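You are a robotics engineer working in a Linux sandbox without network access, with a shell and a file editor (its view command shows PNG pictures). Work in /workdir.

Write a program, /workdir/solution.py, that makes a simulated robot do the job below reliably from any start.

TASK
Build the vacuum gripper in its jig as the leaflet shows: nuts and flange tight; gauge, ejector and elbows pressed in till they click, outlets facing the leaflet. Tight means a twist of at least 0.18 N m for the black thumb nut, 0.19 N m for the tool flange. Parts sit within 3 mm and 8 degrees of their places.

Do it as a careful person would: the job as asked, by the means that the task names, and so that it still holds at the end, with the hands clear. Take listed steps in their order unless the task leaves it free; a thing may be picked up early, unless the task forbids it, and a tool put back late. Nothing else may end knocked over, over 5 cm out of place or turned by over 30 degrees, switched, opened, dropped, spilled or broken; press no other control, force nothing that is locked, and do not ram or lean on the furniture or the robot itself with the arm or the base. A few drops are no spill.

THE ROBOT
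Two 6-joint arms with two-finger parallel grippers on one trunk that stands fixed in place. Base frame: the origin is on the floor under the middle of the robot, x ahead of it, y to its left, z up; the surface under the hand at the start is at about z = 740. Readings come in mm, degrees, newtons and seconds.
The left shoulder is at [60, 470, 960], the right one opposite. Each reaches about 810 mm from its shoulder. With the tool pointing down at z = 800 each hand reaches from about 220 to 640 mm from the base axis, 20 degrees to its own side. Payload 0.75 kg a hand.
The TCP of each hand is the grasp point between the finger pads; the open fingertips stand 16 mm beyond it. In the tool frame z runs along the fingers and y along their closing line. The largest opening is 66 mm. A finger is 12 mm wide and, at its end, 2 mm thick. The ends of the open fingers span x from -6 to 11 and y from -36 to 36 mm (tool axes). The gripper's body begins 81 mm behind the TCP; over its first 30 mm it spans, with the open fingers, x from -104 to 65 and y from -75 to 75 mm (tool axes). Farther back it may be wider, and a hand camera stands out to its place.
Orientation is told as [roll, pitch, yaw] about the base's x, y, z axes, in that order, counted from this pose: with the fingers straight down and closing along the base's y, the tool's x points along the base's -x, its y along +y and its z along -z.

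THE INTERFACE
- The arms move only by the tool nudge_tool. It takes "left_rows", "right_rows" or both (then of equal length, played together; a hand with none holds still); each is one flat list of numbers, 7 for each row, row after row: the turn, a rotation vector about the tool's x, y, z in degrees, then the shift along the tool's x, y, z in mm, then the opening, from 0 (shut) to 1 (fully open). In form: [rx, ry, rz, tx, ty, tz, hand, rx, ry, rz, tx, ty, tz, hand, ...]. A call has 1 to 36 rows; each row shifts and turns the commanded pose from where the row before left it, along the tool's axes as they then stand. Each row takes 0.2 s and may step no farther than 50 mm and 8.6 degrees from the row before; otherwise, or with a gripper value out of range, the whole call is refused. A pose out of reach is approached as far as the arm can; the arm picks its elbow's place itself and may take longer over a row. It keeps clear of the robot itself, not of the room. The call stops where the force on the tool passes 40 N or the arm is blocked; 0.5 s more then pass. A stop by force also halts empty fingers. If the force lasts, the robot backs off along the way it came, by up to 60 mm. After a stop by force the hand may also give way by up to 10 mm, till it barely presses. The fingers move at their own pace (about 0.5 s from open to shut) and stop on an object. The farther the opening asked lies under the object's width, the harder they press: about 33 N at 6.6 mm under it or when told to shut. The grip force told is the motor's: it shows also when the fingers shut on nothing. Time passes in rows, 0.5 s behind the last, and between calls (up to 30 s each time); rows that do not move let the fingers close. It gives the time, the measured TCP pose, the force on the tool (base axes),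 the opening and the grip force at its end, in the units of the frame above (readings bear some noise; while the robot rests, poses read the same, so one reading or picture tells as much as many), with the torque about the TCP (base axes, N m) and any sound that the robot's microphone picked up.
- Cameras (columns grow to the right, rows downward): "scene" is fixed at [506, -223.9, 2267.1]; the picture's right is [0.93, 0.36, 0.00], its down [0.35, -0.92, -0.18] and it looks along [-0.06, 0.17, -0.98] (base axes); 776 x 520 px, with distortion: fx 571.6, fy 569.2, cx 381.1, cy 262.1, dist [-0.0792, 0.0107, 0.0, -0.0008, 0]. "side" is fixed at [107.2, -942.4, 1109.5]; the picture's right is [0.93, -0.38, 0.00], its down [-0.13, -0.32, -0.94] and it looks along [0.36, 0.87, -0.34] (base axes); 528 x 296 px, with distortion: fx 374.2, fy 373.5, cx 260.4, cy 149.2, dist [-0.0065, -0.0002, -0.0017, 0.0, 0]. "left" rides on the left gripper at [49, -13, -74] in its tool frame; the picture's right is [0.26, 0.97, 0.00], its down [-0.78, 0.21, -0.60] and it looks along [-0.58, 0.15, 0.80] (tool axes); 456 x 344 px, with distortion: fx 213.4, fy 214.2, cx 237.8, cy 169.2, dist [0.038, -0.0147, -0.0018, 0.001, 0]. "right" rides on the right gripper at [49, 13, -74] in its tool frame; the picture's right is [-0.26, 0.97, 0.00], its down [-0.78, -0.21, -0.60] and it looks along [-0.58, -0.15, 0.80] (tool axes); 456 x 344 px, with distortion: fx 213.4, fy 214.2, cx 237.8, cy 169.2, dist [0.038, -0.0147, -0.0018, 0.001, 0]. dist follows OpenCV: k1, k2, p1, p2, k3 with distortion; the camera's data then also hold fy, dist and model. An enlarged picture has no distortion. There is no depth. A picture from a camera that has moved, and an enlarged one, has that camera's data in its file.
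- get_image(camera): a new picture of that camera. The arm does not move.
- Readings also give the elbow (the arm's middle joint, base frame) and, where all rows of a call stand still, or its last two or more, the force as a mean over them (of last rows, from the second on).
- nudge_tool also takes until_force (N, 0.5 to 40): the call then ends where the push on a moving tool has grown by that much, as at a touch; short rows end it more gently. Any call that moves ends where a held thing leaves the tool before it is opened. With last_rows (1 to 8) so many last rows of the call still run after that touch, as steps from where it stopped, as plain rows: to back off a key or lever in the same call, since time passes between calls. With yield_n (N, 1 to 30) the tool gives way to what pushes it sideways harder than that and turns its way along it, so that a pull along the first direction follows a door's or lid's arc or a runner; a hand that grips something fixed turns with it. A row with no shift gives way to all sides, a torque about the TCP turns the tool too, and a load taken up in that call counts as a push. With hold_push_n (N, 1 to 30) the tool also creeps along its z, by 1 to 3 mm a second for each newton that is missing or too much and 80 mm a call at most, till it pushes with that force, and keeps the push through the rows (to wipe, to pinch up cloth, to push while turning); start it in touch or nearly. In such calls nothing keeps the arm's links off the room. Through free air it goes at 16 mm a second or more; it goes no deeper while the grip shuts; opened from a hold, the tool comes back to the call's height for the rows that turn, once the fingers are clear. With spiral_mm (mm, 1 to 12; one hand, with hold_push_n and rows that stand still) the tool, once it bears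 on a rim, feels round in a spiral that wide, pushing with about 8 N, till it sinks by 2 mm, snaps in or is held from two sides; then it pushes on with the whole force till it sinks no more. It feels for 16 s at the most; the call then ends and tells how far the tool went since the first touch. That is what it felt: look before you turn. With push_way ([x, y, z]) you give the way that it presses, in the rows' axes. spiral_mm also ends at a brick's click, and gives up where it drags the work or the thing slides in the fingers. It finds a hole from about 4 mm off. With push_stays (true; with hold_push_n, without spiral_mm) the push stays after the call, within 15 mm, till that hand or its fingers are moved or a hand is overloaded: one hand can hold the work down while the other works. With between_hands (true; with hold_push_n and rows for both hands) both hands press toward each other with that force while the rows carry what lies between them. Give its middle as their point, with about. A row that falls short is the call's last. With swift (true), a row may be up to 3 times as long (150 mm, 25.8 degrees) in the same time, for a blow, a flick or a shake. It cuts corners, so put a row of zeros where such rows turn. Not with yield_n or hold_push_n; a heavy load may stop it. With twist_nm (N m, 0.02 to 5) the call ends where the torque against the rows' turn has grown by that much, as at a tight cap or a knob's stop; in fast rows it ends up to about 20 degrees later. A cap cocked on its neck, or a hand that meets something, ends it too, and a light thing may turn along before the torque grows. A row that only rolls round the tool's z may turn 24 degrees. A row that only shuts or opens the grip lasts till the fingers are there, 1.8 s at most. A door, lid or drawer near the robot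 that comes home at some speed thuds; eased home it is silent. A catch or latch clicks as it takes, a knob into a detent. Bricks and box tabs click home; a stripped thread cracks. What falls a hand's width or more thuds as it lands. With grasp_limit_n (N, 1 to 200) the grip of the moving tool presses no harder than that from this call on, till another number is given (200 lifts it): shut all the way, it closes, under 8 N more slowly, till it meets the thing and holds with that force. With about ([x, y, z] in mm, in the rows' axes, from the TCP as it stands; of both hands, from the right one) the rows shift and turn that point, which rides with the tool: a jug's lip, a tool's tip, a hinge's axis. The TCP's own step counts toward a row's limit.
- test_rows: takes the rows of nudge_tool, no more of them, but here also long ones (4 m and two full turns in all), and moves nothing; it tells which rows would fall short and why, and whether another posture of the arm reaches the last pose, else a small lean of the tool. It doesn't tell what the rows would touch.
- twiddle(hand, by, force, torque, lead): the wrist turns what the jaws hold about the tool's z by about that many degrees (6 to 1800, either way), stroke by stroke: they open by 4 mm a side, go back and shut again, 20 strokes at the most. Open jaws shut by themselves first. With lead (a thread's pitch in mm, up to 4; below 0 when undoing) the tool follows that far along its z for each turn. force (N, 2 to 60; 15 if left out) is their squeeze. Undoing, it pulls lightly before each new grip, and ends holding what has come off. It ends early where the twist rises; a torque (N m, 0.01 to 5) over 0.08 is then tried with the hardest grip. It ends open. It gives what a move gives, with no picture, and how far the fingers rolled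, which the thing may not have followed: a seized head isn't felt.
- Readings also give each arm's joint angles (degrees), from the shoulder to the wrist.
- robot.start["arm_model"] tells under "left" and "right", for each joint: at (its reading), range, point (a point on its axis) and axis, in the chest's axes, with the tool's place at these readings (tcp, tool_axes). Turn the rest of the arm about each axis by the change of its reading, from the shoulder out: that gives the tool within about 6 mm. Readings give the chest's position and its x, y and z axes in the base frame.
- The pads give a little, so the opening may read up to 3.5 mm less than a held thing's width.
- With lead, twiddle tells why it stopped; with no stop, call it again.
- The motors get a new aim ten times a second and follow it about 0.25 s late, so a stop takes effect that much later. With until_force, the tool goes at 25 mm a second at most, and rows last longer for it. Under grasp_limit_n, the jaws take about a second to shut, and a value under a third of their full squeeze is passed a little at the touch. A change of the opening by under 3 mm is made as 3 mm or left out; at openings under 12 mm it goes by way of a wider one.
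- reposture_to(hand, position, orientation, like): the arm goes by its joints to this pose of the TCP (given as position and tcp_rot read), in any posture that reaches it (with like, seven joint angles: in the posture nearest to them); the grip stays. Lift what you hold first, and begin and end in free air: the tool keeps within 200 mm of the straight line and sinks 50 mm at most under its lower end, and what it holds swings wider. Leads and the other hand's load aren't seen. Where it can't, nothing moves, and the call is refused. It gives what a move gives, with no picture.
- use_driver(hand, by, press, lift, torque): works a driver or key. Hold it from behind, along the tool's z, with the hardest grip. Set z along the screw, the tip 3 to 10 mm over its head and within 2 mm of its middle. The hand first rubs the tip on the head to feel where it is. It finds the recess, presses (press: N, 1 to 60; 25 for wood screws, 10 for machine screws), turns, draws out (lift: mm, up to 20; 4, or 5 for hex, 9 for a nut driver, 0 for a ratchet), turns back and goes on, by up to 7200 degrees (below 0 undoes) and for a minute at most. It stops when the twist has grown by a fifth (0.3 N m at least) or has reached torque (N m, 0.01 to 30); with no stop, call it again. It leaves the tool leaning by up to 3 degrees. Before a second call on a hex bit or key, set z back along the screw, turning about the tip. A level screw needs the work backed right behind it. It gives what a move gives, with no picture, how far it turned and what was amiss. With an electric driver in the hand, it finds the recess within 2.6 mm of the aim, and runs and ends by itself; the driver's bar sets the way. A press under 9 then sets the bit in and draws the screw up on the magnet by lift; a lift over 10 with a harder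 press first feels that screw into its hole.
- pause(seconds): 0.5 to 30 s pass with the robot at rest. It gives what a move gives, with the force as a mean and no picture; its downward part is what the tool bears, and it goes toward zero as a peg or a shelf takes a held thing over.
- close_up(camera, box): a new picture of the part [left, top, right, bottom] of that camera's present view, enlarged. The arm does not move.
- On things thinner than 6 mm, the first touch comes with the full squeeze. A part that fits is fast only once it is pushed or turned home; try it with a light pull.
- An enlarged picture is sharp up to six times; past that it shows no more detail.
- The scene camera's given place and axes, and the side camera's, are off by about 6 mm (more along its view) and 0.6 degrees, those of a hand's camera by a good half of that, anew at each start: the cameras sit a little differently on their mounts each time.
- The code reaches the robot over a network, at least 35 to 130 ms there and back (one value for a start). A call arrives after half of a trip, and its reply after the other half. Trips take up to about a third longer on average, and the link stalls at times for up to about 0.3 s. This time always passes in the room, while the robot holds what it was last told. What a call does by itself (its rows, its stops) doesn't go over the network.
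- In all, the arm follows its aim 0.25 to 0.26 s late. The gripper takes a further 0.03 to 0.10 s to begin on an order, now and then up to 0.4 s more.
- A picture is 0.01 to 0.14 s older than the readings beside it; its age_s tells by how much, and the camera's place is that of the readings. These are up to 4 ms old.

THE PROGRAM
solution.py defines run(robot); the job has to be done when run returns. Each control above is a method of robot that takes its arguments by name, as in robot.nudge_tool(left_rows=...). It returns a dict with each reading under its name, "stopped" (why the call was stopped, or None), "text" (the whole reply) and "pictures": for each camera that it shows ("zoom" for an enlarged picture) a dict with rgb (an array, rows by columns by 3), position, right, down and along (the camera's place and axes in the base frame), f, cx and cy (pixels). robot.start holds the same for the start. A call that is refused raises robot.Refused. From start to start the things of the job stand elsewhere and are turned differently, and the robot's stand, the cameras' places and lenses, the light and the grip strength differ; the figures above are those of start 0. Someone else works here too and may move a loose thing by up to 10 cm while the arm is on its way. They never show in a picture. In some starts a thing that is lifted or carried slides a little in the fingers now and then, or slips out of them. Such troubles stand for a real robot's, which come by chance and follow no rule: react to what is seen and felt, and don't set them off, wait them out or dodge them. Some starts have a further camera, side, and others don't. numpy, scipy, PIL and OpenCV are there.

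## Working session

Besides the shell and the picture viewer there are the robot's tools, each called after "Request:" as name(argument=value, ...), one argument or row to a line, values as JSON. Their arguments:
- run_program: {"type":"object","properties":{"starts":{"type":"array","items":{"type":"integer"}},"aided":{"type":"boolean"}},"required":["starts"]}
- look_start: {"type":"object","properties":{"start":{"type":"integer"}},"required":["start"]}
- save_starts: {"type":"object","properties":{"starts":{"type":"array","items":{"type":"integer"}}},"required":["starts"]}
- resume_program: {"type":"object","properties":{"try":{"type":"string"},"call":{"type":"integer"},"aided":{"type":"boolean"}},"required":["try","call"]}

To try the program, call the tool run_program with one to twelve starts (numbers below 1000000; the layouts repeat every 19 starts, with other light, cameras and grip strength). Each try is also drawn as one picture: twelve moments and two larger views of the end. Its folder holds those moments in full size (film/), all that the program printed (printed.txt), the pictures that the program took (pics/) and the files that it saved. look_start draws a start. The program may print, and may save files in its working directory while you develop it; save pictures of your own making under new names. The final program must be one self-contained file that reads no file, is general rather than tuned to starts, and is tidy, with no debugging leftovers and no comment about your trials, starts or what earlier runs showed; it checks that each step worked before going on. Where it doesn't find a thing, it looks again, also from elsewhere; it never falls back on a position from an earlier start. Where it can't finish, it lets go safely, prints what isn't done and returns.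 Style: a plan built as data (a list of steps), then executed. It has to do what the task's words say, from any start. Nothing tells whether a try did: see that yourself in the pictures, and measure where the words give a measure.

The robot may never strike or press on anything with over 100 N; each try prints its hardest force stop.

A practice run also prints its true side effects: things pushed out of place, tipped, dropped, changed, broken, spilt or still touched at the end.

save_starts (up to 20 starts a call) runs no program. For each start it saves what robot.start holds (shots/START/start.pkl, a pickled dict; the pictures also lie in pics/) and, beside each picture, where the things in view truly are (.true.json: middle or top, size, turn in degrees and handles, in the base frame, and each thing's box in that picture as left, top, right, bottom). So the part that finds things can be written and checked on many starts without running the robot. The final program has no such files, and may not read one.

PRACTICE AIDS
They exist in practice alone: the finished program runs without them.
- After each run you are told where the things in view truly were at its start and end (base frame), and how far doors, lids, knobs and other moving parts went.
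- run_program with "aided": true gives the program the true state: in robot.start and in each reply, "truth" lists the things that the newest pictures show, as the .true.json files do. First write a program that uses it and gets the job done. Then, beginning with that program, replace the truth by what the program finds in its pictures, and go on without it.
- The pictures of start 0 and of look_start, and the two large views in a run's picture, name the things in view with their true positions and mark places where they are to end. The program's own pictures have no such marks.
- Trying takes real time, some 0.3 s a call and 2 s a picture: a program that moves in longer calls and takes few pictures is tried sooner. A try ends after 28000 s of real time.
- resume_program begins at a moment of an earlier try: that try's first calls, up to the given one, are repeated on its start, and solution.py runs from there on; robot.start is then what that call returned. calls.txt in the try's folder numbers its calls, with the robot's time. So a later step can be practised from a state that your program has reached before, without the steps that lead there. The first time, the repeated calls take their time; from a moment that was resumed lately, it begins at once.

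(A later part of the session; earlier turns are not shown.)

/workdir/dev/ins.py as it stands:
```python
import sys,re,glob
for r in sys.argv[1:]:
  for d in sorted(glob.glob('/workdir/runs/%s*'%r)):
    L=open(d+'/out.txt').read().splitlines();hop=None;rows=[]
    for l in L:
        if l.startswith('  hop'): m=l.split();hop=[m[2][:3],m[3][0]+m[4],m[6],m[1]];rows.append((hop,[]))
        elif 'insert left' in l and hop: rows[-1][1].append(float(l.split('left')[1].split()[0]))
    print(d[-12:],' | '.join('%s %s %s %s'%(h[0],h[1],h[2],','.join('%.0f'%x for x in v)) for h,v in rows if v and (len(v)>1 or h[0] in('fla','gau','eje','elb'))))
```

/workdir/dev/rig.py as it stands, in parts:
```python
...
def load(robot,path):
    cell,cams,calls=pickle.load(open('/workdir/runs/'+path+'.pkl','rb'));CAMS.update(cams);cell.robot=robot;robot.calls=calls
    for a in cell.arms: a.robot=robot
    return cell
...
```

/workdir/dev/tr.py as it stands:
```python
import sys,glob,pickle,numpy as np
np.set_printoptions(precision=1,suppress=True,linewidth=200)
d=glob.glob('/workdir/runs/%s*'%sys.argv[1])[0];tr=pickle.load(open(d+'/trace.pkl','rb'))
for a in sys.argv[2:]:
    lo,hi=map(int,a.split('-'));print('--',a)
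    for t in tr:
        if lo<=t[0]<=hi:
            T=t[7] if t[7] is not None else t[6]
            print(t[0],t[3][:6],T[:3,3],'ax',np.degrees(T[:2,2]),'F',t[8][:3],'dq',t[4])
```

```bash
cd /workdir; cat > dev/tq.py <<'E'
import sys,glob,pickle,numpy as np
np.set_printoptions(precision=1,suppress=True,linewidth=220)
d=glob.glob('/workdir/runs/%s*'%sys.argv[1])[0];tr=pickle.load(open(d+'/trace.pkl','rb'))
for a in sys.argv[2:]:
    lo,hi=map(int,a.split('-'));print('--',a)
    for t in tr:
        if lo<=t[0]<=hi:
            T=t[6];tip=T[:3,:3]@[3.1,0,16]+T[:3,3]
            print(t[0],t[2][:4],t[3][:6],T[:3,3],'q',t[5],'F',t[8][:3],'Mz %.2f'%t[8][5],'w',t[9])
E
python3 dev/tq.py 036_start120 523-533; python3 dev/tq.py 036_start121 505-509;  python3 dev/tq.py 036_start124 538-542; python3 dev/tq.py 036_start117 572-600; sed -n '/^526/p;/^508/p' runs/036_start120/calls.txt | cut -c1-600
```

```text
-- 523-533
523 foll grip [587.   55.3  25.3] q [-35.6  75.9  30.8 -13.6  48.9  65.1] F [-3.1  3.6  4.8] Mz 0.06 w 41.9
524 foll move [581.3  59.1  45.4] q [-35.7  73.8  30.6 -12.8  53.3  64. ] F [ 1.2 -0.8 -9.5] Mz -0.04 w 40.9
526 foll move [572.9  65.6  39.3] q [-35.7  73.6  31.6 -12.2  55.3  63.3] F [-14.9   9.6  -1.3] Mz 0.10 w 40.9
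527 rela free_h [578.7  66.7  44.4] q [-35.2  73.6  30.8 -12.6  55.3  63.5] F [ 3.4 -2.8 -5.3] Mz 0.07 w 40.9
528 foll move [576.   69.2  63.7] q [-35.2  71.5  31.  -12.1  57.9  62.9] F [ 5.  -4.7 -9.9] Mz -0.05 w 40.9
529 foll move [566.3  76.2  68.4] q [-35.2  69.8  32.8 -11.7  60.3  61.8] F [-14.   10.4  -1.6] Mz 0.07 w 40.9
530 rela free_h [569.2  77.9  61.9] q [-34.9  70.7  32.5 -11.8  59.8  62.3] F [-10.2   6.2  -2.5] Mz -0.02 w 40.9
531 foll move [566.3  80.1  73.2] q [-34.9  70.3  30.8 -11.4  63.4  61.6] F [ 4.6 -3.4 -9.7] Mz -0.05 w 40.9
532 foll move [557.4  87.8  76.6] q [-34.9  68.9  32.5 -11.   65.6  60.8] F [-9.9  7.3 -4.5] Mz 0.08 w 40.9
533 rela free_h [560.1  90.1  72.1] q [-34.5  69.7  31.8 -11.   65.8  61.3] F [-17.   12.1  -3.2] Mz 0.10 w 40.9
-- 505-509
505 foll grip [568.4  56.4  22.4] q [ -35.2   77.4   28.4  -15.2   52.7 -113.3] F [-12.8   9.    2.9] Mz -0.01 w 41.8
506 foll move [564.8  60.   43.9] q [ -35.2   74.9   28.7  -14.2   56.2 -114.3] F [13.8 -9.9 -9.6] Mz -0.11 w 40.4
508 foll move [557.   66.7  57.9] q [ -35.2   74.6   25.8  -13.1   63.4 -116.3] F [ 3.1 -1.3 -2.3] Mz 0.05 w 40.4
509 rela free_h [557.   70.1  51.5] q [ -34.9   75.    26.2  -13.1   63.2 -116.1] F [-4.1  2.7 -1.3] Mz 0.00 w 40.4
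-- 538-542
538 foll grip [501.1  37.2  22. ] q [ 46.3  75.9  30.6  12.   52.1 -32. ] F [ 0.5 -0.4  0.7] Mz 0.17 w 39.8
539 foll move [495.6  31.9  42.7] q [ 46.3  73.5  30.8  11.4  56.5 -31.1] F [ 1.3 -0.2 -9.9] Mz 0.05 w 39.8
541 foll move [487.   22.9  36.8] q [ 46.3  72.6  33.4  11.2  57.5 -30.8] F [-5.9 -4.9 -2.8] Mz -0.09 w 39.8
542 rela free_h [490.   22.8  39.9] q [ 46.1  72.6  32.7  11.3  57.8 -30.8] F [-3.6 -3.1 -4.3] Mz 0.10 w 39.8
-- 572-600
572 foll swing [420.5  49.  116. ] q [ -48.8   57.4   45.9   -0.1   76.5 -161.6] F [ 6.4 -8.5 -2.9] Mz -0.10 w 39.7
573 foll lower [419.1  50.7 113.5] q [ -48.8   57.2   46.6   -0.1   76.2 -161.8] F [ 5.4 -5.7 -2.3] Mz -0.10 w 39.7
574 foll settle [417.5  51.1 113.5] q [ -48.8   57.3   46.6   -0.4   76.6 -161.9] F [ 5.8 -5.4 -1.9] Mz -0.03 w 39.7
575 foll settle [416.6  50.9 114.1] q [ -49.    57.1   46.7   -0.2   76.7 -161.9] F [-1.9  2.8 -2.6] Mz 0.06 w 39.7
576 foll settle [419.1  48.4 114.1] q [ -49.    57.2   46.5   -0.    75.9 -161.9] F [ 1.8 -0.8  0.5] Mz 0.05 w 39.7
577 foll settle [417.3  49.4 115. ] q [ -49.1   57.2   46.3    0.1   76.6 -161.9] F [-7.4  9.5 -0.2] Mz 0.06 w 39.7
578 foll grip [417.4  49.5 115.1] q [ -49.1   57.4   46.     0.1   77.  -161.9] F [-8.  10.8  0.8] Mz 0.10 w 26.4
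579 foll swing [417.6  48.8 113.9] q [-49.1  57.6  45.8   0.1  76.9  74.2] F [ 0.8 -0.2  1.4] Mz 0.11 w 26.4
580 foll swing [415.9  49.7 114.1] q [-49.2  57.6  45.8   0.   77.4 162.5] F [-4.6  5.4 -6. ] Mz 0.11 w 26.4
581 foll grip [416.9  48.5 114.2] q [-49.2  57.5  45.9   0.1  76.9 162.6] F [ 7.  -7.9 -1.9] Mz 0.10 w 39.3
582 foll swing [416.5  49.4 115.7] q [-49.2  57.4  45.9   0.3  77.2 -73.1] F [ 0.4 -0.1 -2.5] Mz -0.12 w 39.3
583 foll swing [417.2  47.4 114.3] q [ -49.2   57.6   45.8    0.    76.7 -161.7] F [-0.2  0.   0.5] Mz -0.12 w 39.3
584 foll lower [416.3  49.  113. ] q [ -49.2   57.6   46.     0.1   77.  -162.6] F [-5.8  5.8  1.4] Mz -0.05 w 39.3
585 foll settle [416.8  49.3 110.7] q [ -49.2   58.1   45.6    0.1   77.3 -162. ] F [-8.8 10.4  0.8] Mz 0.07 w 39.3
586 foll settle [418.   47.9 111.5] q [ -49.2   57.9   45.7    0.1   76.7 -162. ] F [0.2 0.6 0.9] Mz 0.08 w 39.3
587 foll settle [417.5  49.2 112.1] q [ -49.1   58.    45.4    0.1   77.4 -161.9] F [-6.7  6.5 -1.6] Mz -0.03 w 39.3
588 foll grip [417.6  49.4 112.2] q [ -49.    58.1   45.3   -0.1   77.5 -161.9] F [-3.6  2.8 -0.3] Mz 0.10 w 26.0
589 foll swing [418.6  49.1 111.4] q [-48.9  58.1  45.5  -0.2  77.1  74. ] F [-2.7  2.3  0.4] Mz 0.32 w 26.0
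590 foll swing [413.8  39.1 114.6] q [-50.   58.1  44.8  -0.2  76.6 157.6] F [ 5.9 -6.4  0.2] Mz -0.08 w 0.0
591 foll swing [413.1  39.4 114.8] q [-50.   58.   45.   -0.3  76.6 159.6] F [-3.3  3.  -1.6] Mz 0.09 w 0.0
592 foll swing [412.7  39.2 114.8] q [-50.   58.   44.9  -0.4  76.8 162.7] F [-1.2  1.7 -1.4] Mz 0.03 w 0.0
593 foll swing [412.2  39.3 115. ] q [-50.   58.   45.   -0.3  76.8 165.4] F [-0.1 -0.7 -1.5] Mz 0.11 w 0.0
594 foll swing [413.4  38.3 115. ] q [-50.1  58.   44.8  -0.2  76.5 168.4] F [ 3.8 -5.1  0.2] Mz 0.12 w 0.0
595 foll swing [412.   38.4 115.3] q [-50.1  58.   44.8  -0.4  76.9 171.6] F [-4.6  4.8 -1.6] Mz 0.10 w 0.0
596 foll swing [413.5  38.3 115.2] q [-50.   57.9  44.9  -0.3  76.4 174.7] F [ 3.5 -4.3  0.2] Mz 0.09 w 0.0
597 foll swing [413.2  38.3 115.3] q [-50.   58.   44.9  -0.4  76.5 174.8] F [-2.2  2.4 -1.5] Mz 0.08 w 0.0
598 foll swing [413.5  38.3 115.2] q [-50.1  58.   44.9  -0.1  76.4 175.1] F [ 1.6 -2.  -0.1] Mz 0.12 w 0.0
599 foll grip [413.4  38.9 115.4] q [-50.1  58.   44.8  -0.1  76.7 175. ] F [ 0.6 -0.6  0.1] Mz 0.05 w 39.1
600 foll swing [413.5  39.4 115.9] q [-50.1  58.   44.7   0.1  76.9 -59.4] F [ 4.4 -4.9  0.9] Mz -0.09 w 39.0
508 618.3 s nudge_tool
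526 639.9 s nudge_tool
```

```bash
cd /workdir; python3 dev/tq.py 036_start129 590-680 | grep -v "settle\|lower"; python3 dev/tq.py 036_start118 655-679
```

```text
-- 590-680
591 foll move [470.2  44.7 134.5] q [-45.4  55.1  47.4  -0.2  65.9   6.1] F [-9.6  7.9 -0.2] Mz 0.07 w 38.9
594 foll swing [470.7  46.  123.8] q [-49.7  70.8  19.5  13.1  91.6 -98. ] F [-10.6  12.9   0.1] Mz -0.10 w 38.9
596 foll grip [470.2  45.2 121.1] q [-49.7  71.5  18.6  12.8  92.1 -98.4] F [-11.   12.5   0.7] Mz -0.11 w 26.2
597 foll swing [470.6  44.9 120.6] q [-42.1  61.4  38.4  -9.8  75.1  66.9] F [-12.   11.3   0. ] Mz 0.12 w 26.2
598 foll swing [471.2  45.2 120.5] q [-41.6  71.2  19.4 -10.9  91.3  99.6] F [-13.7  10.8   0.1] Mz 0.11 w 26.2
599 foll grip [471.2  45.3 121.1] q [-41.6  71.1  19.5 -10.9  91.3 100. ] F [-11.1   9.9  -1. ] Mz 0.07 w 39.1
600 foll swing [468.5  42.8 129.1] q [-49.8  60.9  37.7  12.3  76.1 -66. ] F [-8.9 12.8 -0.1] Mz -0.10 w 39.1
601 foll swing [471.   43.1 124.6] q [-49.8  72.4  16.2  12.7  93.4 -97.7] F [ 2.5 -3.1  1.3] Mz -0.03 w 39.1
605 foll grip [470.3  44.2 119.8] q [-49.8  72.3  17.3  12.7  92.7 -98.1] F [  9.3 -11.8   4.7] Mz 0.07 w 26.9
606 foll swing [470.7  48.1 120.1] q [-42.   60.9  39.3  -9.6  74.7  67.1] F [-11.    9.9  -5. ] Mz 0.11 w 26.9
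607 foll swing [473.1  46.1 119.7] q [-41.4  72.3  17.4 -10.9  92.5  99.1] F [-13.7  11.9  -4.5] Mz 0.10 w 26.9
608 foll grip [472.9  45.2 118.1] q [-41.4  72.3  17.7 -11.1  92.1  99.5] F [ 10.4 -10.8   0.6] Mz 0.11 w 39.8
609 foll swing [466.9  42.5 133.1] q [-49.8  61.   36.6  12.1  77.6 -69.4] F [-8.7 11.2 -0.3] Mz -0.06 w 39.8
610 foll swing [469.1  44.2 124.9] q [-49.9  70.8  19.3  12.8  91.7 -98.2] F [-11.   12.6  -0.9] Mz -0.13 w 39.8
619 foll grip [470.   45.2 118.7] q [-49.8  71.7  18.7  12.9  91.9 -98.1] F [ 3.1 -4.3 -0.5] Mz -0.09 w 26.7
620 foll swing [470.8  45.7 118.4] q [-41.9  62.2  37.3 -10.2  76.1  71.5] F [-11.7   9.8   0.5] Mz 0.11 w 26.7
621 foll swing [471.2  45.1 118.4] q [-41.6  71.1  20.  -10.9  90.7  99.4] F [-13.4  11.1  -0.1] Mz 0.11 w 26.7
622 foll grip [471.8  44.3 123.6] q [-41.6  71.4  18.4 -10.9  91.9  99.5] F [-13.3  11.7   0.5] Mz 0.09 w 39.8
623 foll swing [467.8  43.4 126.7] q [-49.9  61.6  36.8  12.6  77.2 -70.2] F [-9.6 12.  -0.9] Mz -0.09 w 39.8
624 foll swing [469.9  42.2 124.1] q [-49.9  71.4  18.2  12.5  91.9 -97.9] F [-11.5  13.3  -1.2] Mz -0.12 w 39.8
630 foll grip [470.5  44.6 119.3] q [-49.8  71.6  18.8  13.   91.7 -98.6] F [ 12.6 -15.1  -0.3] Mz -0.04 w 26.2
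631 foll swing [470.4  46.  118.9] q [-42.1  61.5  38.5  -9.8  75.1  66.9] F [-9.9  8.4  0.3] Mz 0.08 w 26.2
632 foll swing [470.7  45.4 118.6] q [-41.7  70.9  20.3 -10.7  90.7  99.4] F [-13.2   9.5   0.9] Mz 0.14 w 26.2
633 foll grip [470.9  45.2 118.5] q [-41.7  70.9  20.4 -10.8  90.5  99.4] F [ 4.6 -2.6 -0.4] Mz -0.04 w 39.1
634 foll swing [467.8  46.  124.7] q [-49.5  62.   36.3  12.   78.1 -69.5] F [-8.5 11.4 -0.6] Mz -0.13 w 39.1
635 foll swing [470.7  43.7 121.5] q [-49.8  71.1  19.4  12.7  91.1 -98. ] F [-11.5  12.4  -0.8] Mz -0.11 w 39.1
643 foll grip [471.   43.4 125.5] q [-49.8  71.6  17.6  12.8  92.5 -98.2] F [-11.3  12.5  -0.5] Mz 0.01 w 0.0
644 rela free_h [471.9  44.1 126.6] q [-49.8  71.6  17.5  13.   92.5 -98.2] F [  9.3 -10.4   0.9] Mz -0.08 w 0.0
645 foll grip [471.8  43.8 125.2] q [-49.8  71.4  18.1  13.   92.1 -98.3] F [ 6.4 -7.2  0.7] Mz 0.01 w 12.0
646 foll move [409.5 514.4 283.9] q [ 8.6 11.  86.   0.7 83.4  1. ] F [-5.1 -1.8 -2.6] Mz 0.07 w 12.0
647 foll move [ 72.  832.9 272.3] q [88.1 15.2 83.   0.3 82.6  1.5] F [-0.2 -6.2 -1.7] Mz 0.06 w 12.0
657 foll move [417.4 529.8 284.3] q [10.2 12.6 84.1  1.8 83.1  1.8] F [6.6 1.4 1.3] Mz 0.08 w 12.0
658 foll move [459.3  56.8 161.2] q [-45.3  50.7  50.1  -0.2  68.7   6.6] F [-8.6  8.  -0.1] Mz 0.02 w 39.1
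660 foll move [470.8  45.1 131.4] q [-45.3  54.8  48.6  -0.3  64.4   6.8] F [-8.8  9.  -0.4] Mz 0.09 w 39.1
663 foll swing [472.2  43.3 124. ] q [-49.7  72.3  16.5  12.8  92.9 -97.9] F [-10.8  12.1  -0.7] Mz -0.10 w 39.1
665 foll grip [470.7  44.8 118.3] q [-49.7  72.4  17.4  12.8  92.7 -98.1] F [-0.6  0.5  2. ] Mz -0.07 w 26.7
666 foll swing [472.   46.2 118. ] q [-42.   61.5  38.6  -9.6  74.6  67.2] F [-8.2  5.7 -0.6] Mz 0.12 w 26.7
667 foll swing [472.7  45.9 117.7] q [-41.5  71.1  20.2 -10.9  90.4  99.7] F [-11.9   9.   -0.3] Mz 0.12 w 26.7
668 foll grip [472.6  45.5 116.4] q [-41.5  71.   20.6 -10.9  90.   99.7] F [ 8.5 -6.9  1.2] Mz 0.01 w 39.8
669 foll swing [467.4  45.9 127.3] q [-49.5  61.7  36.3  11.8  78.2 -69.2] F [-10.5  11.2   0.4] Mz -0.05 w 39.8
670 foll swing [471.7  43.3 123.4] q [-49.8  72.3  16.8  12.9  92.8 -97.8] F [-12.3  13.    0.2] Mz -0.08 w 39.8
678 foll grip [473.1  42.1 131. ] q [-49.7  72.7  14.3  12.8  94.3 -97.4] F [ 2.7 -2.8 -0.4] Mz -0.09 w 0.0
679 rela free_h [473.6  41.5 133.2] q [-49.7  72.6  14.2  12.7  94.2 -97.7] F [-5.3  6.  -1.3] Mz -0.07 w 0.0
680 foll grip [473.7  41.4 133.2] q [-49.7  72.7  14.   12.7  94.3 -97.7] F [ 3.9 -6.   0.8] Mz -0.01 w 12.0
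-- 655-679
655 foll settle [404.1  14.1 115.9] q [-56.8  72.7  17.   12.9  91.8 -98.9] F [  7.4 -10.3  -1.2] Mz 0.07 w 39.3
656 foll settle [404.4  12.4 117.4] q [-56.8  72.2  17.6  12.7  91.  -98.8] F [ 4.5 -8.9 -3.3] Mz 0.05 w 39.3
657 foll grip [404.1  12.7 117.6] q [-56.8  72.1  17.8  12.7  91.  -98.7] F [-0.7  1.  -0.3] Mz 0.04 w 26.3
658 foll swing [404.   14.7 117. ] q [-48.9  64.2  33.3 -10.4  78.6  70.5] F [-10.9   9.2   0.1] Mz 0.10 w 26.3
659 foll swing [404.9  14.7 116.9] q [-48.5  71.6  19.  -11.2  90.4  94.2] F [-13.4  12.8   0.7] Mz 0.14 w 26.3
660 foll grip [404.3  15.3 118.6] q [-48.5  71.3  19.2 -11.3  90.5  94.2] F [-9.4 10.7 -1.5] Mz -0.04 w 39.3
661 foll swing [405.4  12.9 128.1] q [-56.5  63.9  31.8  12.5  79.8 -75. ] F [-8.7 13.8 -1. ] Mz -0.09 w 39.3
662 foll swing [404.3  13.4 122.8] q [-56.6  71.4  18.1  12.4  91.1 -98.7] F [-9.9 15.1 -0.9] Mz -0.08 w 39.3
663 foll lower [405.   12.9 120.2] q [-56.8  72.4  16.8  12.8  91.7 -98.9] F [-9.3 15.  -1.6] Mz -0.08 w 39.3
664 foll lower [404.4  11.3 119.8] q [-56.8  72.2  17.1  12.5  91.2 -99. ] F [-2.   2.8  1.5] Mz -0.07 w 39.3
665 foll lower [405.1  12.7 116.9] q [-56.8  72.5  17.2  12.8  91.2 -99. ] F [ 1.8 -1.5  2.1] Mz -0.04 w 39.3
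666 foll grip [404.9  13.1 116.5] q [-56.8  72.7  16.9  12.9  91.5 -99. ] F [ 6.3 -9.6  5.4] Mz 0.09 w 26.7
667 foll swing [403.8  14.8 116.4] q [-49.   63.2  35.3 -10.3  76.7  66.5] F [-11.5  10.5  -3.2] Mz 0.08 w 26.5
668 foll swing [404.7  14.5 116. ] q [-48.5  71.5  19.3 -11.3  90.1  94.4] F [-6.9  6.9 -3.5] Mz 0.12 w 26.5
669 foll grip [406.8  12.6 120.4] q [-48.5  72.2  17.1 -11.3  91.1  94.5] F [ 3.3 -3.9  1.3] Mz 0.02 w 39.5
670 foll swing [405.   15.3 122.4] q [-56.3  62.6  35.4  12.2  76.9 -71.4] F [-8.5 12.9 -0.2] Mz -0.08 w 39.5
671 foll swing [404.5  11.7 121.6] q [-56.8  72.6  16.   12.5  92.1 -98.5] F [-8.4 14.6 -0.1] Mz -0.07 w 39.5
672 foll lower [403.5  12.4 117.1] q [-56.8  72.9  16.3  12.6  92.1 -99. ] F [-2.7  2.8  0.6] Mz -0.05 w 39.5
673 foll settle [404.3  14.1 111.2] q [-56.8  72.8  17.7  13.   91.  -99. ] F [ 6.8 -9.5  0.6] Mz 0.00 w 39.5
674 foll settle [405.2  12.4 122.1] q [-56.8  72.   17.1  12.9  91.4 -98.9] F [ 10.8 -16.1   0.1] Mz 0.12 w 39.5
675 foll settle [404.3  13.7 119.1] q [-56.8  71.9  18.   12.9  91.1 -98.9] F [ 2.4 -3.3 -2.8] Mz -0.07 w 39.5
676 foll settle [403.9  13.8 120.1] q [-56.8  71.9  17.7  12.9  91.4 -98.9] F [-5.5  7.8 -1.2] Mz -0.05 w 39.5
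677 foll settle [405.3  11.7 123.5] q [-56.8  72.1  16.8  12.9  91.5 -98.9] F [-9.7 15.2 -0.6] Mz -0.07 w 39.5
678 foll grip [407.1  10.  126.8] q [-56.8  71.6  17.1  13.2  90.7 -99.1] F [ 2.2 -2.9  2.9] Mz -0.04 w 0.0
679 rela free_h [407.   10.5 124.5] q [-56.8  71.5  17.7  13.1  90.4 -99.3] F [  8.1 -12.1   0.3] Mz -0.06 w 0.0
```

```bash
cd /workdir; cat > /tmp/a.py <<'E'
import glob,pickle,numpy as np
np.set_printoptions(precision=2,suppress=True,linewidth=220)
R=[]
for d in glob.glob('/workdir/runs/036*')+glob.glob('/workdir/runs/031*'):
    tr=pickle.load(open(d+'/trace.pkl','rb'))
    for a,b in zip(tr,tr[1:]):
        if a[1]==b[1] and b[3]=='settle': R.append((a[5][2],a[5][1],*(b[4]),*(b[5]-a[5]),b[6][2,3]-a[6][2,3]))
R=np.array(R)
for lo,hi in((10,17),(17,20),(20,24),(24,28),(28,35),(35,45),(45,60),(60,150)):
    r=R[(R[:,0]>=lo)&(R[:,0]<hi)];print(lo,hi,len(r),'cmd rms',r[:,3:5].std(0),'moved mean',r[:,9:11].mean(0),'rms',r[:,9:11].std(0),'dz mean %.2f rms %.2f'%(r[:,-1].mean(),r[:,-1].std()))
E
python3 /tmp/a.py; python3 dev/tr.py 036_start129 635-643 670-678; python3 dev/tr.py 036_start118 671-678; grep -h "screw " runs/036_start*/out.txt | awk '{print $2,$3,$4}' | sort | uniq -c
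```

```text
10 17 24 cmd rms [0.33 0.79] moved mean [-0.07  0.93] rms [0.26 1.32] dz mean -4.14 rms 7.60
17 20 227 cmd rms [0.49 0.63] moved mean [-0.04 -0.04] rms [0.37 0.99] dz mean 0.66 rms 5.14
20 24 152 cmd rms [0.64 0.63] moved mean [-0.   -0.28] rms [0.29 0.88] dz mean 1.54 rms 4.12
24 28 56 cmd rms [0.52 0.62] moved mean [ 0.01 -0.24] rms [0.3  0.93] dz mean 1.19 rms 4.13
28 35 151 cmd rms [0.58 0.53] moved mean [ 0.03 -0.05] rms [0.3  0.61] dz mean 0.02 rms 2.74
35 45 815 cmd rms [0.53 0.53] moved mean [ 0.02 -0.  ] rms [0.23 0.54] dz mean -0.22 rms 2.56
45 60 1264 cmd rms [0.53 0.47] moved mean [ 0.05 -0.02] rms [0.21 0.44] dz mean -0.38 rms 2.21
60 150 1814 cmd rms [0.61 0.37] moved mean [0.04 0.02] rms [0.22 0.3 ] dz mean -0.42 rms 1.84
-- 635-643
635 swing [470.7  43.7 121.5] ax [7.8 8.7] F [-11.5  12.4  -0.8] dq [  0.2   9.1 -17.2   0.8  13.7 -28.8]
636 lower [471.4  43.  120.2] ax [7.7 8.8] F [-0.2  0.8  1.8] dq [ 0.   0.3  0.   0.   0.1 -0.2]
637 lower [469.8  45.  114.1] ax [7.2 9.3] F [ 6.3 -7.8  1.2] dq [-0.   0.   0.5 -0.  -0.   0.5]
638 settle [470.8  44.2 120.9] ax [7.6 9. ] F [ 11.3 -13.3  -1.1] dq [-0.  -1.4 -0.7  0.   0.2  0.2]
639 settle [469.6  46.3 119.5] ax [7.4 9.4] F [-0.5  1.9 -2.4] dq [-0.   0.   0.9 -0.1 -0.4  0.1]
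640 settle [469.1  45.9 111.4] ax [7.3 9.3] F [ 3.8 -4.2 -0.8] dq [ 0.   0.9  0.1 -0.2 -0.4 -0.5]
641 settle [470.2  43.5 123. ] ax [7.7 8.7] F [-8.2  9.  -1.1] dq [-0.  -0.  -1.4 -0.   0.7 -0.1]
642 settle [470.7  43.6 124.5] ax [7.7 8.7] F [-12.   13.3  -0.6] dq [-0.   0.4  0.   0.2  0.   0.6]
643 grip [471.   43.4 125.5] ax [7.7 8.9] F [-11.3  12.5  -0.5] dq [0. 0. 0. 0. 0. 0.]
-- 670-678
670 swing [471.7  43.3 123.4] ax [7.7 9. ] F [-12.3  13.    0.2] dq [  0.3   9.5 -17.3   0.9  13.5 -29. ]
671 lower [470.7  44.3 119.8] ax [7.3 9.3] F [-9.   9.4  0.5] dq [ 0.  -0.   1.   0.  -0.3 -0.1]
672 lower [470.7  44.7 113.9] ax [7.3 9.4] F [ 4.4 -6.   1.9] dq [ 0.  -0.   0.5  0.1 -0.4  0. ]
673 settle [470.1  45.9 117.6] ax [7.  9.8] F [-9.6 10.2 -1.2] dq [ 0.  -0.  -0.9  0.1  0.6  0.3]
674 settle [472.2  44.9 118. ] ax [7.6 9.5] F [-8.7 10.6 -0.3] dq [ 0.   0.   0.   0.  -0.4  0.2]
675 settle [471.2  45.4 119.5] ax [7.3 9.6] F [-11.   12.6  -0.1] dq [-0.  -0.   0.1 -0.2  0.2  0.2]
676 settle [470.9  45.9 110.4] ax [7.3 9.7] F [  8.7 -10.4  -0.9] dq [-0.  -0.   0.3 -0.1 -0.4  0. ]
677 settle [472.8  42.5 130.4] ax [7.8 8.7] F [-5.4  5.5 -2.1] dq [-0.  -1.3 -1.3 -0.1  0.8  0. ]
678 grip [473.1  42.1 131. ] ax [7.9 8.6] F [ 2.7 -2.8 -0.4] dq [0. 0. 0. 0. 0. 0.]
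-- 671-678
671 swing [404.5  11.7 121.6] ax [9.  7.5] F [-8.4 14.6 -0.1] dq [ -0.4   9.2 -17.8   0.4  14.6 -27.5]
672 lower [403.5  12.4 117.1] ax [8.8 7.9] F [-2.7  2.8  0.6] dq [ 0.  -0.   1.   0.3 -0.4 -0.2]
673 settle [404.3  14.1 111.2] ax [9.  8.3] F [ 6.8 -9.5  0.6] dq [ 0.  -0.   0.1  0.3 -0.   0.4]
674 settle [405.2  12.4 122.1] ax [9.4 7.5] F [ 10.8 -16.1   0.1] dq [-0.  -1.3 -1.  -0.2  0.5  0.1]
675 settle [404.3  13.7 119.1] ax [9.2 7.9] F [ 2.4 -3.3 -2.8] dq [ 0.   0.   1.2 -0.  -0.6 -0.4]
676 settle [403.9  13.8 120.1] ax [9.2 7.9] F [-5.5  7.8 -1.2] dq [ 0.   0.   0.4 -0.  -0.4 -0.1]
677 settle [405.3  11.7 123.5] ax [9.5 7.4] F [-9.7 15.2 -0.6] dq [ 0.   0.   0.5  0.  -0.6 -0.1]
678 grip [407.1  10.  126.8] ax [10.3  6.7] F [ 2.2 -2.9  2.9] dq [0. 0. 0. 0. 0. 0.]
      1 left 0 320.0
     32 left 0 325.0
      1 left 12 165.0
      1 left 12 175.0
      4 left 12 185.0
      3 left 12 190.0
      1 left 22 120.0
      2 right 0 320.0
     14 right 0 325.0
      1 right 12 145.0
      1 right 12 165.0
      1 right 12 170.0
      1 right 12 180.0
```

```bash
cd /workdir; f(){ awk "/STEP $2 /,/STEP $3 /" runs/036_start$1/out.txt | cut -c1-${4:-200}; }; echo == 120; f 120 27 28 | head -32; echo == 129; f 129 27 28 | head -24; echo == 124; f 124 9 10 | head -12; echo == 115;  f 115 6 7 | head -8; python3 dev/ins.py 036
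```

```text
== 120
STEP 27 place the elbow at -177 mm  call 1840 t 2889 real 3630 cpu 69
  hop c1840 elbow right g32 lean 0/0 from [ 336. -107.    9.] to [ 343. -102.    9.] yaw -149
    #181 measure elbow 0.72 n176 [-1.2 -0.7 -0.2 -3.1  0.2 -0.1]
    #182 measure elbow 0.72 n178 [-0.1  0.  -0.2 -0.8 -0.3  0.1]
    lower c1852 n5 reach_for left -0.4 [ 0.4 -0.2  0.4  0.1  0.1  0. ] F[-2.  -3.5  2.4] M[-0.07  0.03  0.08] w48.6
!!! place the elbow at -177 mm: the elbow is not held as planned ['place', 'transfer', 'inspect'] call 1854
  survey c1870 jig(473,-2) hol(499,-346) lea(765,35) elb(378,-48/89)
  hop c1870 elbow right g34 lean 10/10 from [359. -57.   9.] to [ 343. -102.    9.] yaw -149
    #183 measure elbow 0.85 n184 [-0.8 -0.5 -0.3 -2.2 -0.2 -0.3]
    lower c1887 n7 reach_for left -3.1 [ 1.5  2.   3.1  0.7 -0.1 -0.2] F[-3.5 -4.2  1.7] M[-0.04  0.05 -0.01] w49.0
    #184 inspect elbow 0.96 n156 [ 0.3 -0.6  0.9 -0.3  0.7 -0.1]
    held [-0.5  2.2 -1.   1.2 -0.2 -0.3] w33.5
    #185 inspect elbow 0.80 n156 [-0.  -0.1 -0.2 -0.2 -0.6  0.1]
    held [-0.5  2.2 -1.   1.7 -0.1 -0.8] w33.5
    lower c1906 n8 set_down left 4.5 [ 0.3 -0.3 -4.5 -0.5 -0.2 -0. ] F[-5.8 -7.8 10.5] M[-0.21 -0.09 -0.06] w33.7
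  hop c1909 elbow right g26 lean 34/56 from [ 343. -102.    9.] to [ 474. -180.   77.] yaw -179
    #186 measure elbow 0.72 n170 [ 0.2  1.9  0.1  1.2 -3.7  0.5]
    #187 measure elbow 0.72 n176 [-0.  -0.  -0.1 -0.9  0.2 -0.1]
    lower c1918 n6 reach_for left -0.9 [-0.2  1.1  0.9 -0.1 -0.2 -0. ] F[ -4.1 -10.7   3.2] M[0.07 0.03 0.12] w48.4
    #188 inspect elbow 0.93 n135 [ 0.1  0.5  0.8 -1.9  1.4 -0.1]
    held [-0.5  1.7  1.3  1.2  0.1  2.1] w33.7
    #189 inspect elbow 0.92 n150 [ 0.  -0.1  0.2  0.4  0.4  0.3]
    held [-0.4  1.6  1.5  0.8 -0.3  2.3] w33.7
    #190 locate work 0.80 n56 [ 1.2 -0.1  0.1  0.2  0.2  0.4]
    lower c1934 n7 insert left 13.1 [ -2.8  -1.2 -13.1   0.3   0.6   0.5] F[-0.2 -3.8  7.5] M[0.04 0.18 0.13] w33.7
    #191 inspect elbow 0.87 n157 [ 0.  -0.1  0.4 -0.7  0.3  0.2]
    held [-0.3  2.   1.8  1.5 -0.6  2.5] w33.7
    lower c1957 n15 insert left 3.0 [-1.1 -0.1 -3.  -0.5  0.   0.1] F[-4.1 -4.9 10.7] M[ 0.31 -0.1   0.08] w33.7
    #192 locate work 0.91 n53 [ 1.9  0.3  0.6 -0.   0.2  0.3]
    #193 examine elbow 0.85 n163 [ 0.3 -0.9  0.3 -0.2  0.2 -1.4]
  hop c1962 elbow right g12 lean 12/12 from [ 474. -180.   77.] to [ 474. -180.   77.] yaw 0
    #194 measure elbow 0.95 n142 [ 1.7 -0.1  0.1  0.   0.  -2.3]
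== 129
STEP 27 place the elbow at -177 mm  call 1747 t 2705 real 3089 cpu 64
  hop c1747 elbow right g32 lean 0/0 from [ 586. -419.    9.] to [347. -47.   9.] yaw -120
    #171 measure elbow 0.51 n178 [-0.6 -1.5 -0.3 -1.1 -2.4 -0.3]
    #172 measure elbow 0.56 n176 [ 0.   0.  -0.2 -0.7 -1.3  0.2]
    lower c1756 n4 reach_for left -1.1 [ 1.5 -0.9  1.1  0.1 -0.2  0.1] F[-10.7  -1.4   1.8] M[-0.06  0.04  0.15] w48.5
    #173 inspect elbow 0.86 n159 [ 0.5 -0.2  0.2 -1.1  0.2 -0.5]
    held [-0.4  0.5 -0.3  0.7 -0.4 -0.1] w33.6
    #174 inspect elbow 0.97 n152 [ 0.1 -0.  -0.2 -0.3 -0.6  0.1]
    held [-0.4  0.6 -0.4  1.4 -0.3 -0.1] w33.6
    lower c1776 n9 set_down left 4.4 [-1.2 -1.6 -4.4 -0.3 -0.2  0.2] F[-7.  -8.8 11. ] M[ 0.11 -0.1   0.02] w33.6
  hop c1779 elbow right g26 lean 34/56 from [347. -47.   9.] to [471. -87.  77.] yaw -179
    #175 measure elbow 0.38 n185 [-2.1  3.  -1.2  0.  -3.2 -1.6]
    #176 measure elbow 0.49 n197 [ -0.2   0.3   3.2 -12.8  -1.9   2. ]
!!! place the elbow at -177 mm: the elbow is not where it was ['transfer', 'reach_for', 'measure'] call 1781
  survey c1792 jig(470,90) hol(496,-253) lea(803,35) elb(327,-43/89)
  hop c1792 elbow right g26 lean 34/56 from [348. -45.   9.] to [471. -87.  77.] yaw -179
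    #177 measure elbow 0.35 n171 [-3.   1.4 -1.   0.9 -7.2  0.8]
    #178 measure elbow 0.43 n153 [ 1.2 -0.7  0.5 -7.  -2.7 -0.3]
!!! place the elbow at -177 mm: the elbow is not where it was ['transfer', 'reach_for', 'measure'] call 1795
  survey c1806 jig(470,90) hol(496,-253) lea(808,35) elb(327,-43/89)
  hop c1806 elbow right g26 lean 34/56 from [348. -45.   9.] to [471. -87.  77.] yaw -179
    #179 measure elbow 0.58 n163 [ 0.  -0.5  0.2 -0.3 -3.  -0. ]
    #180 measure elbow 0.69 n164 [ 0.8 -0.5 -0.5  3.6  0.3  0.6]
    lower c1821 n7 reach_for left 0.2 [ 1.1  1.5 -0.2  0.3 -0.2  0. ] F[-3.  -9.2  3.5] M[-0.05  0.09  0.01] w48.5
== 124
STEP 9 place the spring at +135 mm  call 441 t 539 real 501 cpu 29
  hop c441 spring left g2 lean 12/12 from [251. 344.  -1.] to [378. 149.  51.] yaw 179
    #52 measure spring 0.98 n197 [ 1.3 -1.4  0.1  0.   0.   0. ]
    lower c450 n6 reach_for left -0.6 [-0.4  0.1  0.6  0.2  0.1  0.4] F[-0.6 -1.9  3.6] M[0.11 0.05 0.02] w34.7
!!! place the spring at +135 mm: the spring is not held as planned ['place', 'transfer', 'inspect'] call 452
  survey c467 jig(377,14) hol(402,-330) bar(501,39) lea(717,-29) gau(518,-496) fla(260,-278) eje(588,-402/90) nut(610,-294) nut(312,-478) elb(251,-490/90) elb(557,-232/89) nut(234,-348) spr(224,298) n
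  hop c467 spring left g0 lean 0/0 from [225. 298.  -1.] to [378. 149.  51.] yaw -45
    #53 measure spring 0.93 n204 [ 0.3 -1.5 -0.2 -0.3 -0.2  0. ]
    lower c478 n6 reach_for left -0.9 [ 1.2 -1.4  0.9 -0.4  0.1 -0.1] F[-0.8  0.8  2.1] M[ 0.07  0.06 -0.07] w35.0
    #54 inspect spring 0.73 n371 [-0.4 -0.3  0.2 -0.6  0.1  0. ]
    #55 inspect spring 0.72 n371 [-0.4 -0.3  0.2 -0.6  0.1 -0.1]
    #56 inspect spring 0.72 n371 [-0. -0. -0. -0. -0.  0.]
== 115
STEP 6 place the spring at -45 mm  call 325 t 429 real 402 cpu 25
  hop c325 spring right g4 lean 22/22 from [ 593. -130.   -1.] to [417. -88.  51.] yaw 150
    #35 measure spring 0.00 n0 [ 0. -0.  0.  0. -0. -0.]
    #36 measure spring 0.00 n0 [ 0. -0.  0.  0. -0. -0.]
!!! place the spring at -45 mm: the spring is not where it was ['transfer', 'reach_for', 'measure'] call 330
  survey c344 jig(416,-43) hol(441,-387) bar(522,14) lea(762,-164) gau(334,-579) eje(330,-318/89) elb(613,-271/89) elb(311,-444/89) spr(623,-208) nut(485,-556) spr(288,378) spr(287,310) spr(390,271) n
  hop c344 spring right g4 lean 22/22 from [ 623. -209.   -1.] to [417. -88.  51.] yaw 150
    #37 measure spring 0.88 n153 [-0.1  0.   1.6  0.   0.   0. ]
036_start115 nut rg1 12/12 8,3 | nut rg0 0/0 9,4 | nut rg6 33/33 8,8,4 | fla rg1 12/12 3 | gau rg3 22/22 3 | eje rg45 34/56 2 | eje rg19 0/0 2 | elb lg26 34/56 13,13,3 | elb rg47 34/56 14,4
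036_start117 
036_start118 fla rg3 22/22 3 | gau lg1 12/12 4 | eje rg67 34/56 1 | elb lg26 34/56 3 | elb rg26 34/56 3 | elb rg10 0/0 16,3
036_start119 plu lg13 12/12 9,6 | spr lg0 0/0 37,-0 | bar lg40 12/12 22,4 | fla lg0 0/0 4 | gau lg2 12/12 2 | eje rg45 34/56 1 | eje lg0 0/0 2 | elb lg26 34/56 4 | elb rg26 34/56 4 | elb rg10 0/0 15,5
036_start120 bar lg4 22/22 21,21,22,3 | fla rg3 22/22 3 | gau rg5 33/33 13,3 | eje rg45 34/56 1 | eje rg19 0/0 11,2 | elb lg26 34/56 13,13,14,4 | elb rg26 34/56 13,3 | elb rg12 12/12 4
036_start121 fla rg3 22/22 4 | gau rg8 45/45 2 | eje rg45 34/56 2 | eje rg21 12/12 2 | elb lg26 34/56 12,3 | elb rg26 34/56 12,3 | elb rg10 0/0 3
036_start124 fla rg2 12/12 2 | gau rg3 22/22 3 | eje rg45 34/56 1 | eje rg19 0/0 2 | elb lg24 42/48 12,12,14,3 | elb rg26 34/56 13,12,3 | elb rg10 0/0 4
036_start126 spr lg0 0/0 51,52,51,51,51,51,52,51,51,51,52,51,54,-2 | fla rg3 22/22 3 | gau rg8 45/45 11,6 | eje rg45 34/56 11,0 | eje rg19 0/0 2 | elb lg26 34/56 3 | elb rg26 34/56 2 | elb rg10 0/0 15,4
036_start128 plu lg55 0/0 7,7,4 | spr lg2 12/12 52,-1 | nut lg0 0/0 9,4 | fla rg3 22/22 3 | gau rg8 45/45 3 | eje rg45 34/56 2 | eje rg19 0/0 2 | elb lg26 34/56 13,4 | elb rg26 34/56 3 | elb rg10 0/0 4
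036_start129 spr lg0 0/0 36,-2 | fla rg8 45/45 3 | gau lg3 22/22 2 | eje rg45 34/56 1 | eje rg61 32/32 2 | elb lg26 34/56 12,13,14,13,14,3 | elb rg26 34/56 4 | elb rg10 0/0 14,4
036_start131 spr lg0 0/0 52,-1 | fla rg2 12/12 2 | gau rg1 12/12 4 | eje rg45 34/56 1 | eje rg19 0/0 2 | elb lg26 34/56 13,3 | elb rg26 34/56 3 | elb rg12 12/12 4
036_start132 plu rg30 45/45 7,5 | spr rg4 22/22 36,-0 | bar lg4 22/22 37,3 | fla rg1 12/12 3 | gau rg3 22/22 3 | eje rg45 34/56 2 | eje rg19 0/0 10,1 | elb lg26 34/56 12,13,3 | elb rg26 34/56 3 | elb rg12 12/12 14,13,3
```

```bash
cd /workdir; cat dev/sh.py; python3 dev/sh.py 036_start129: 171 175-180 036_start120: 181 186; python3 dev/tq.py 036_start120 1852-1855;  python3 dev/tq.py 036_start124 450-453; awk "/STEP 27 /,/STEP 28 /" runs/036_start120/out.txt | grep -c . 
```

```text
import sys,glob,cv2;sys.path.insert(0,'/workdir/dev')
from plt import grid
ims=[]
for a in sys.argv[1:]:
    if not a.replace('-','').isdigit(): d=glob.glob('/workdir/runs/%s*'%a.rstrip(':'))[0];continue
    for n in range(int(a.split('-')[0]),int(a.split('-')[-1])+1): ims.append(cv2.imread('%s/ov/%d.jpg'%(d,n))[...,::-1])
n=len(ims);w=456 if n<=9 else 340
grid([cv2.resize(i,(w,w*344//456),interpolation=cv2.INTER_AREA) for i in ims],min(n,3 if n<=9 else 4),'/tmp/sh.png')
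-- 1852-1855
1852 foll lower [360.3 -97.9  22.3] q [  52.9   53.4   73.5   -2.3   54.5 -129.5] F [-2.  -3.5  2.4] Mz 0.08 w 48.6
1853 foll grip [359.5 -99.2  21.4] q [  52.9   53.5   73.6   -2.4   54.7 -129.5] F [-4.3 -5.5  2.6] Mz 0.05 w 0.0
1854 foll move [359.  -99.3  59.3] q [  52.9   49.3   73.    -2.1   59.7 -130.1] F [ 0.8  1.2 -4. ] Mz 0.03 w 0.0
1855 rela free_h [360.  -98.6  59.9] q [  52.9   49.2   73.    -2.3   59.4 -130. ] F [ 2.9  3.9 -0.7] Mz 0.03 w 0.0
-- 450-453
450 foll lower [257.  339.8  28.7] q [-32.8  27.7 123.9  -5.8  43.5  -1.4] F [-0.6 -1.9  3.6] Mz 0.02 w 34.7
451 foll grip [255.8 340.3  27.7] q [-32.9  28.  123.9  -5.8  43.7  -1.5] F [-1.5  0.3  1.9] Mz 0.07 w 0.0
452 foll move [256.2 341.3  68. ] q [-32.7  20.4 123.2  -5.5  51.9  -2.1] F [-1.8  1.2 -3.7] Mz -0.08 w 0.0
453 rela free_h [256.7 340.7  68. ] q [-32.7  20.3 123.2  -5.6  51.7  -2. ] F [-0.7 -0.1  0.9] Mz -0.07 w 0.0
42
```

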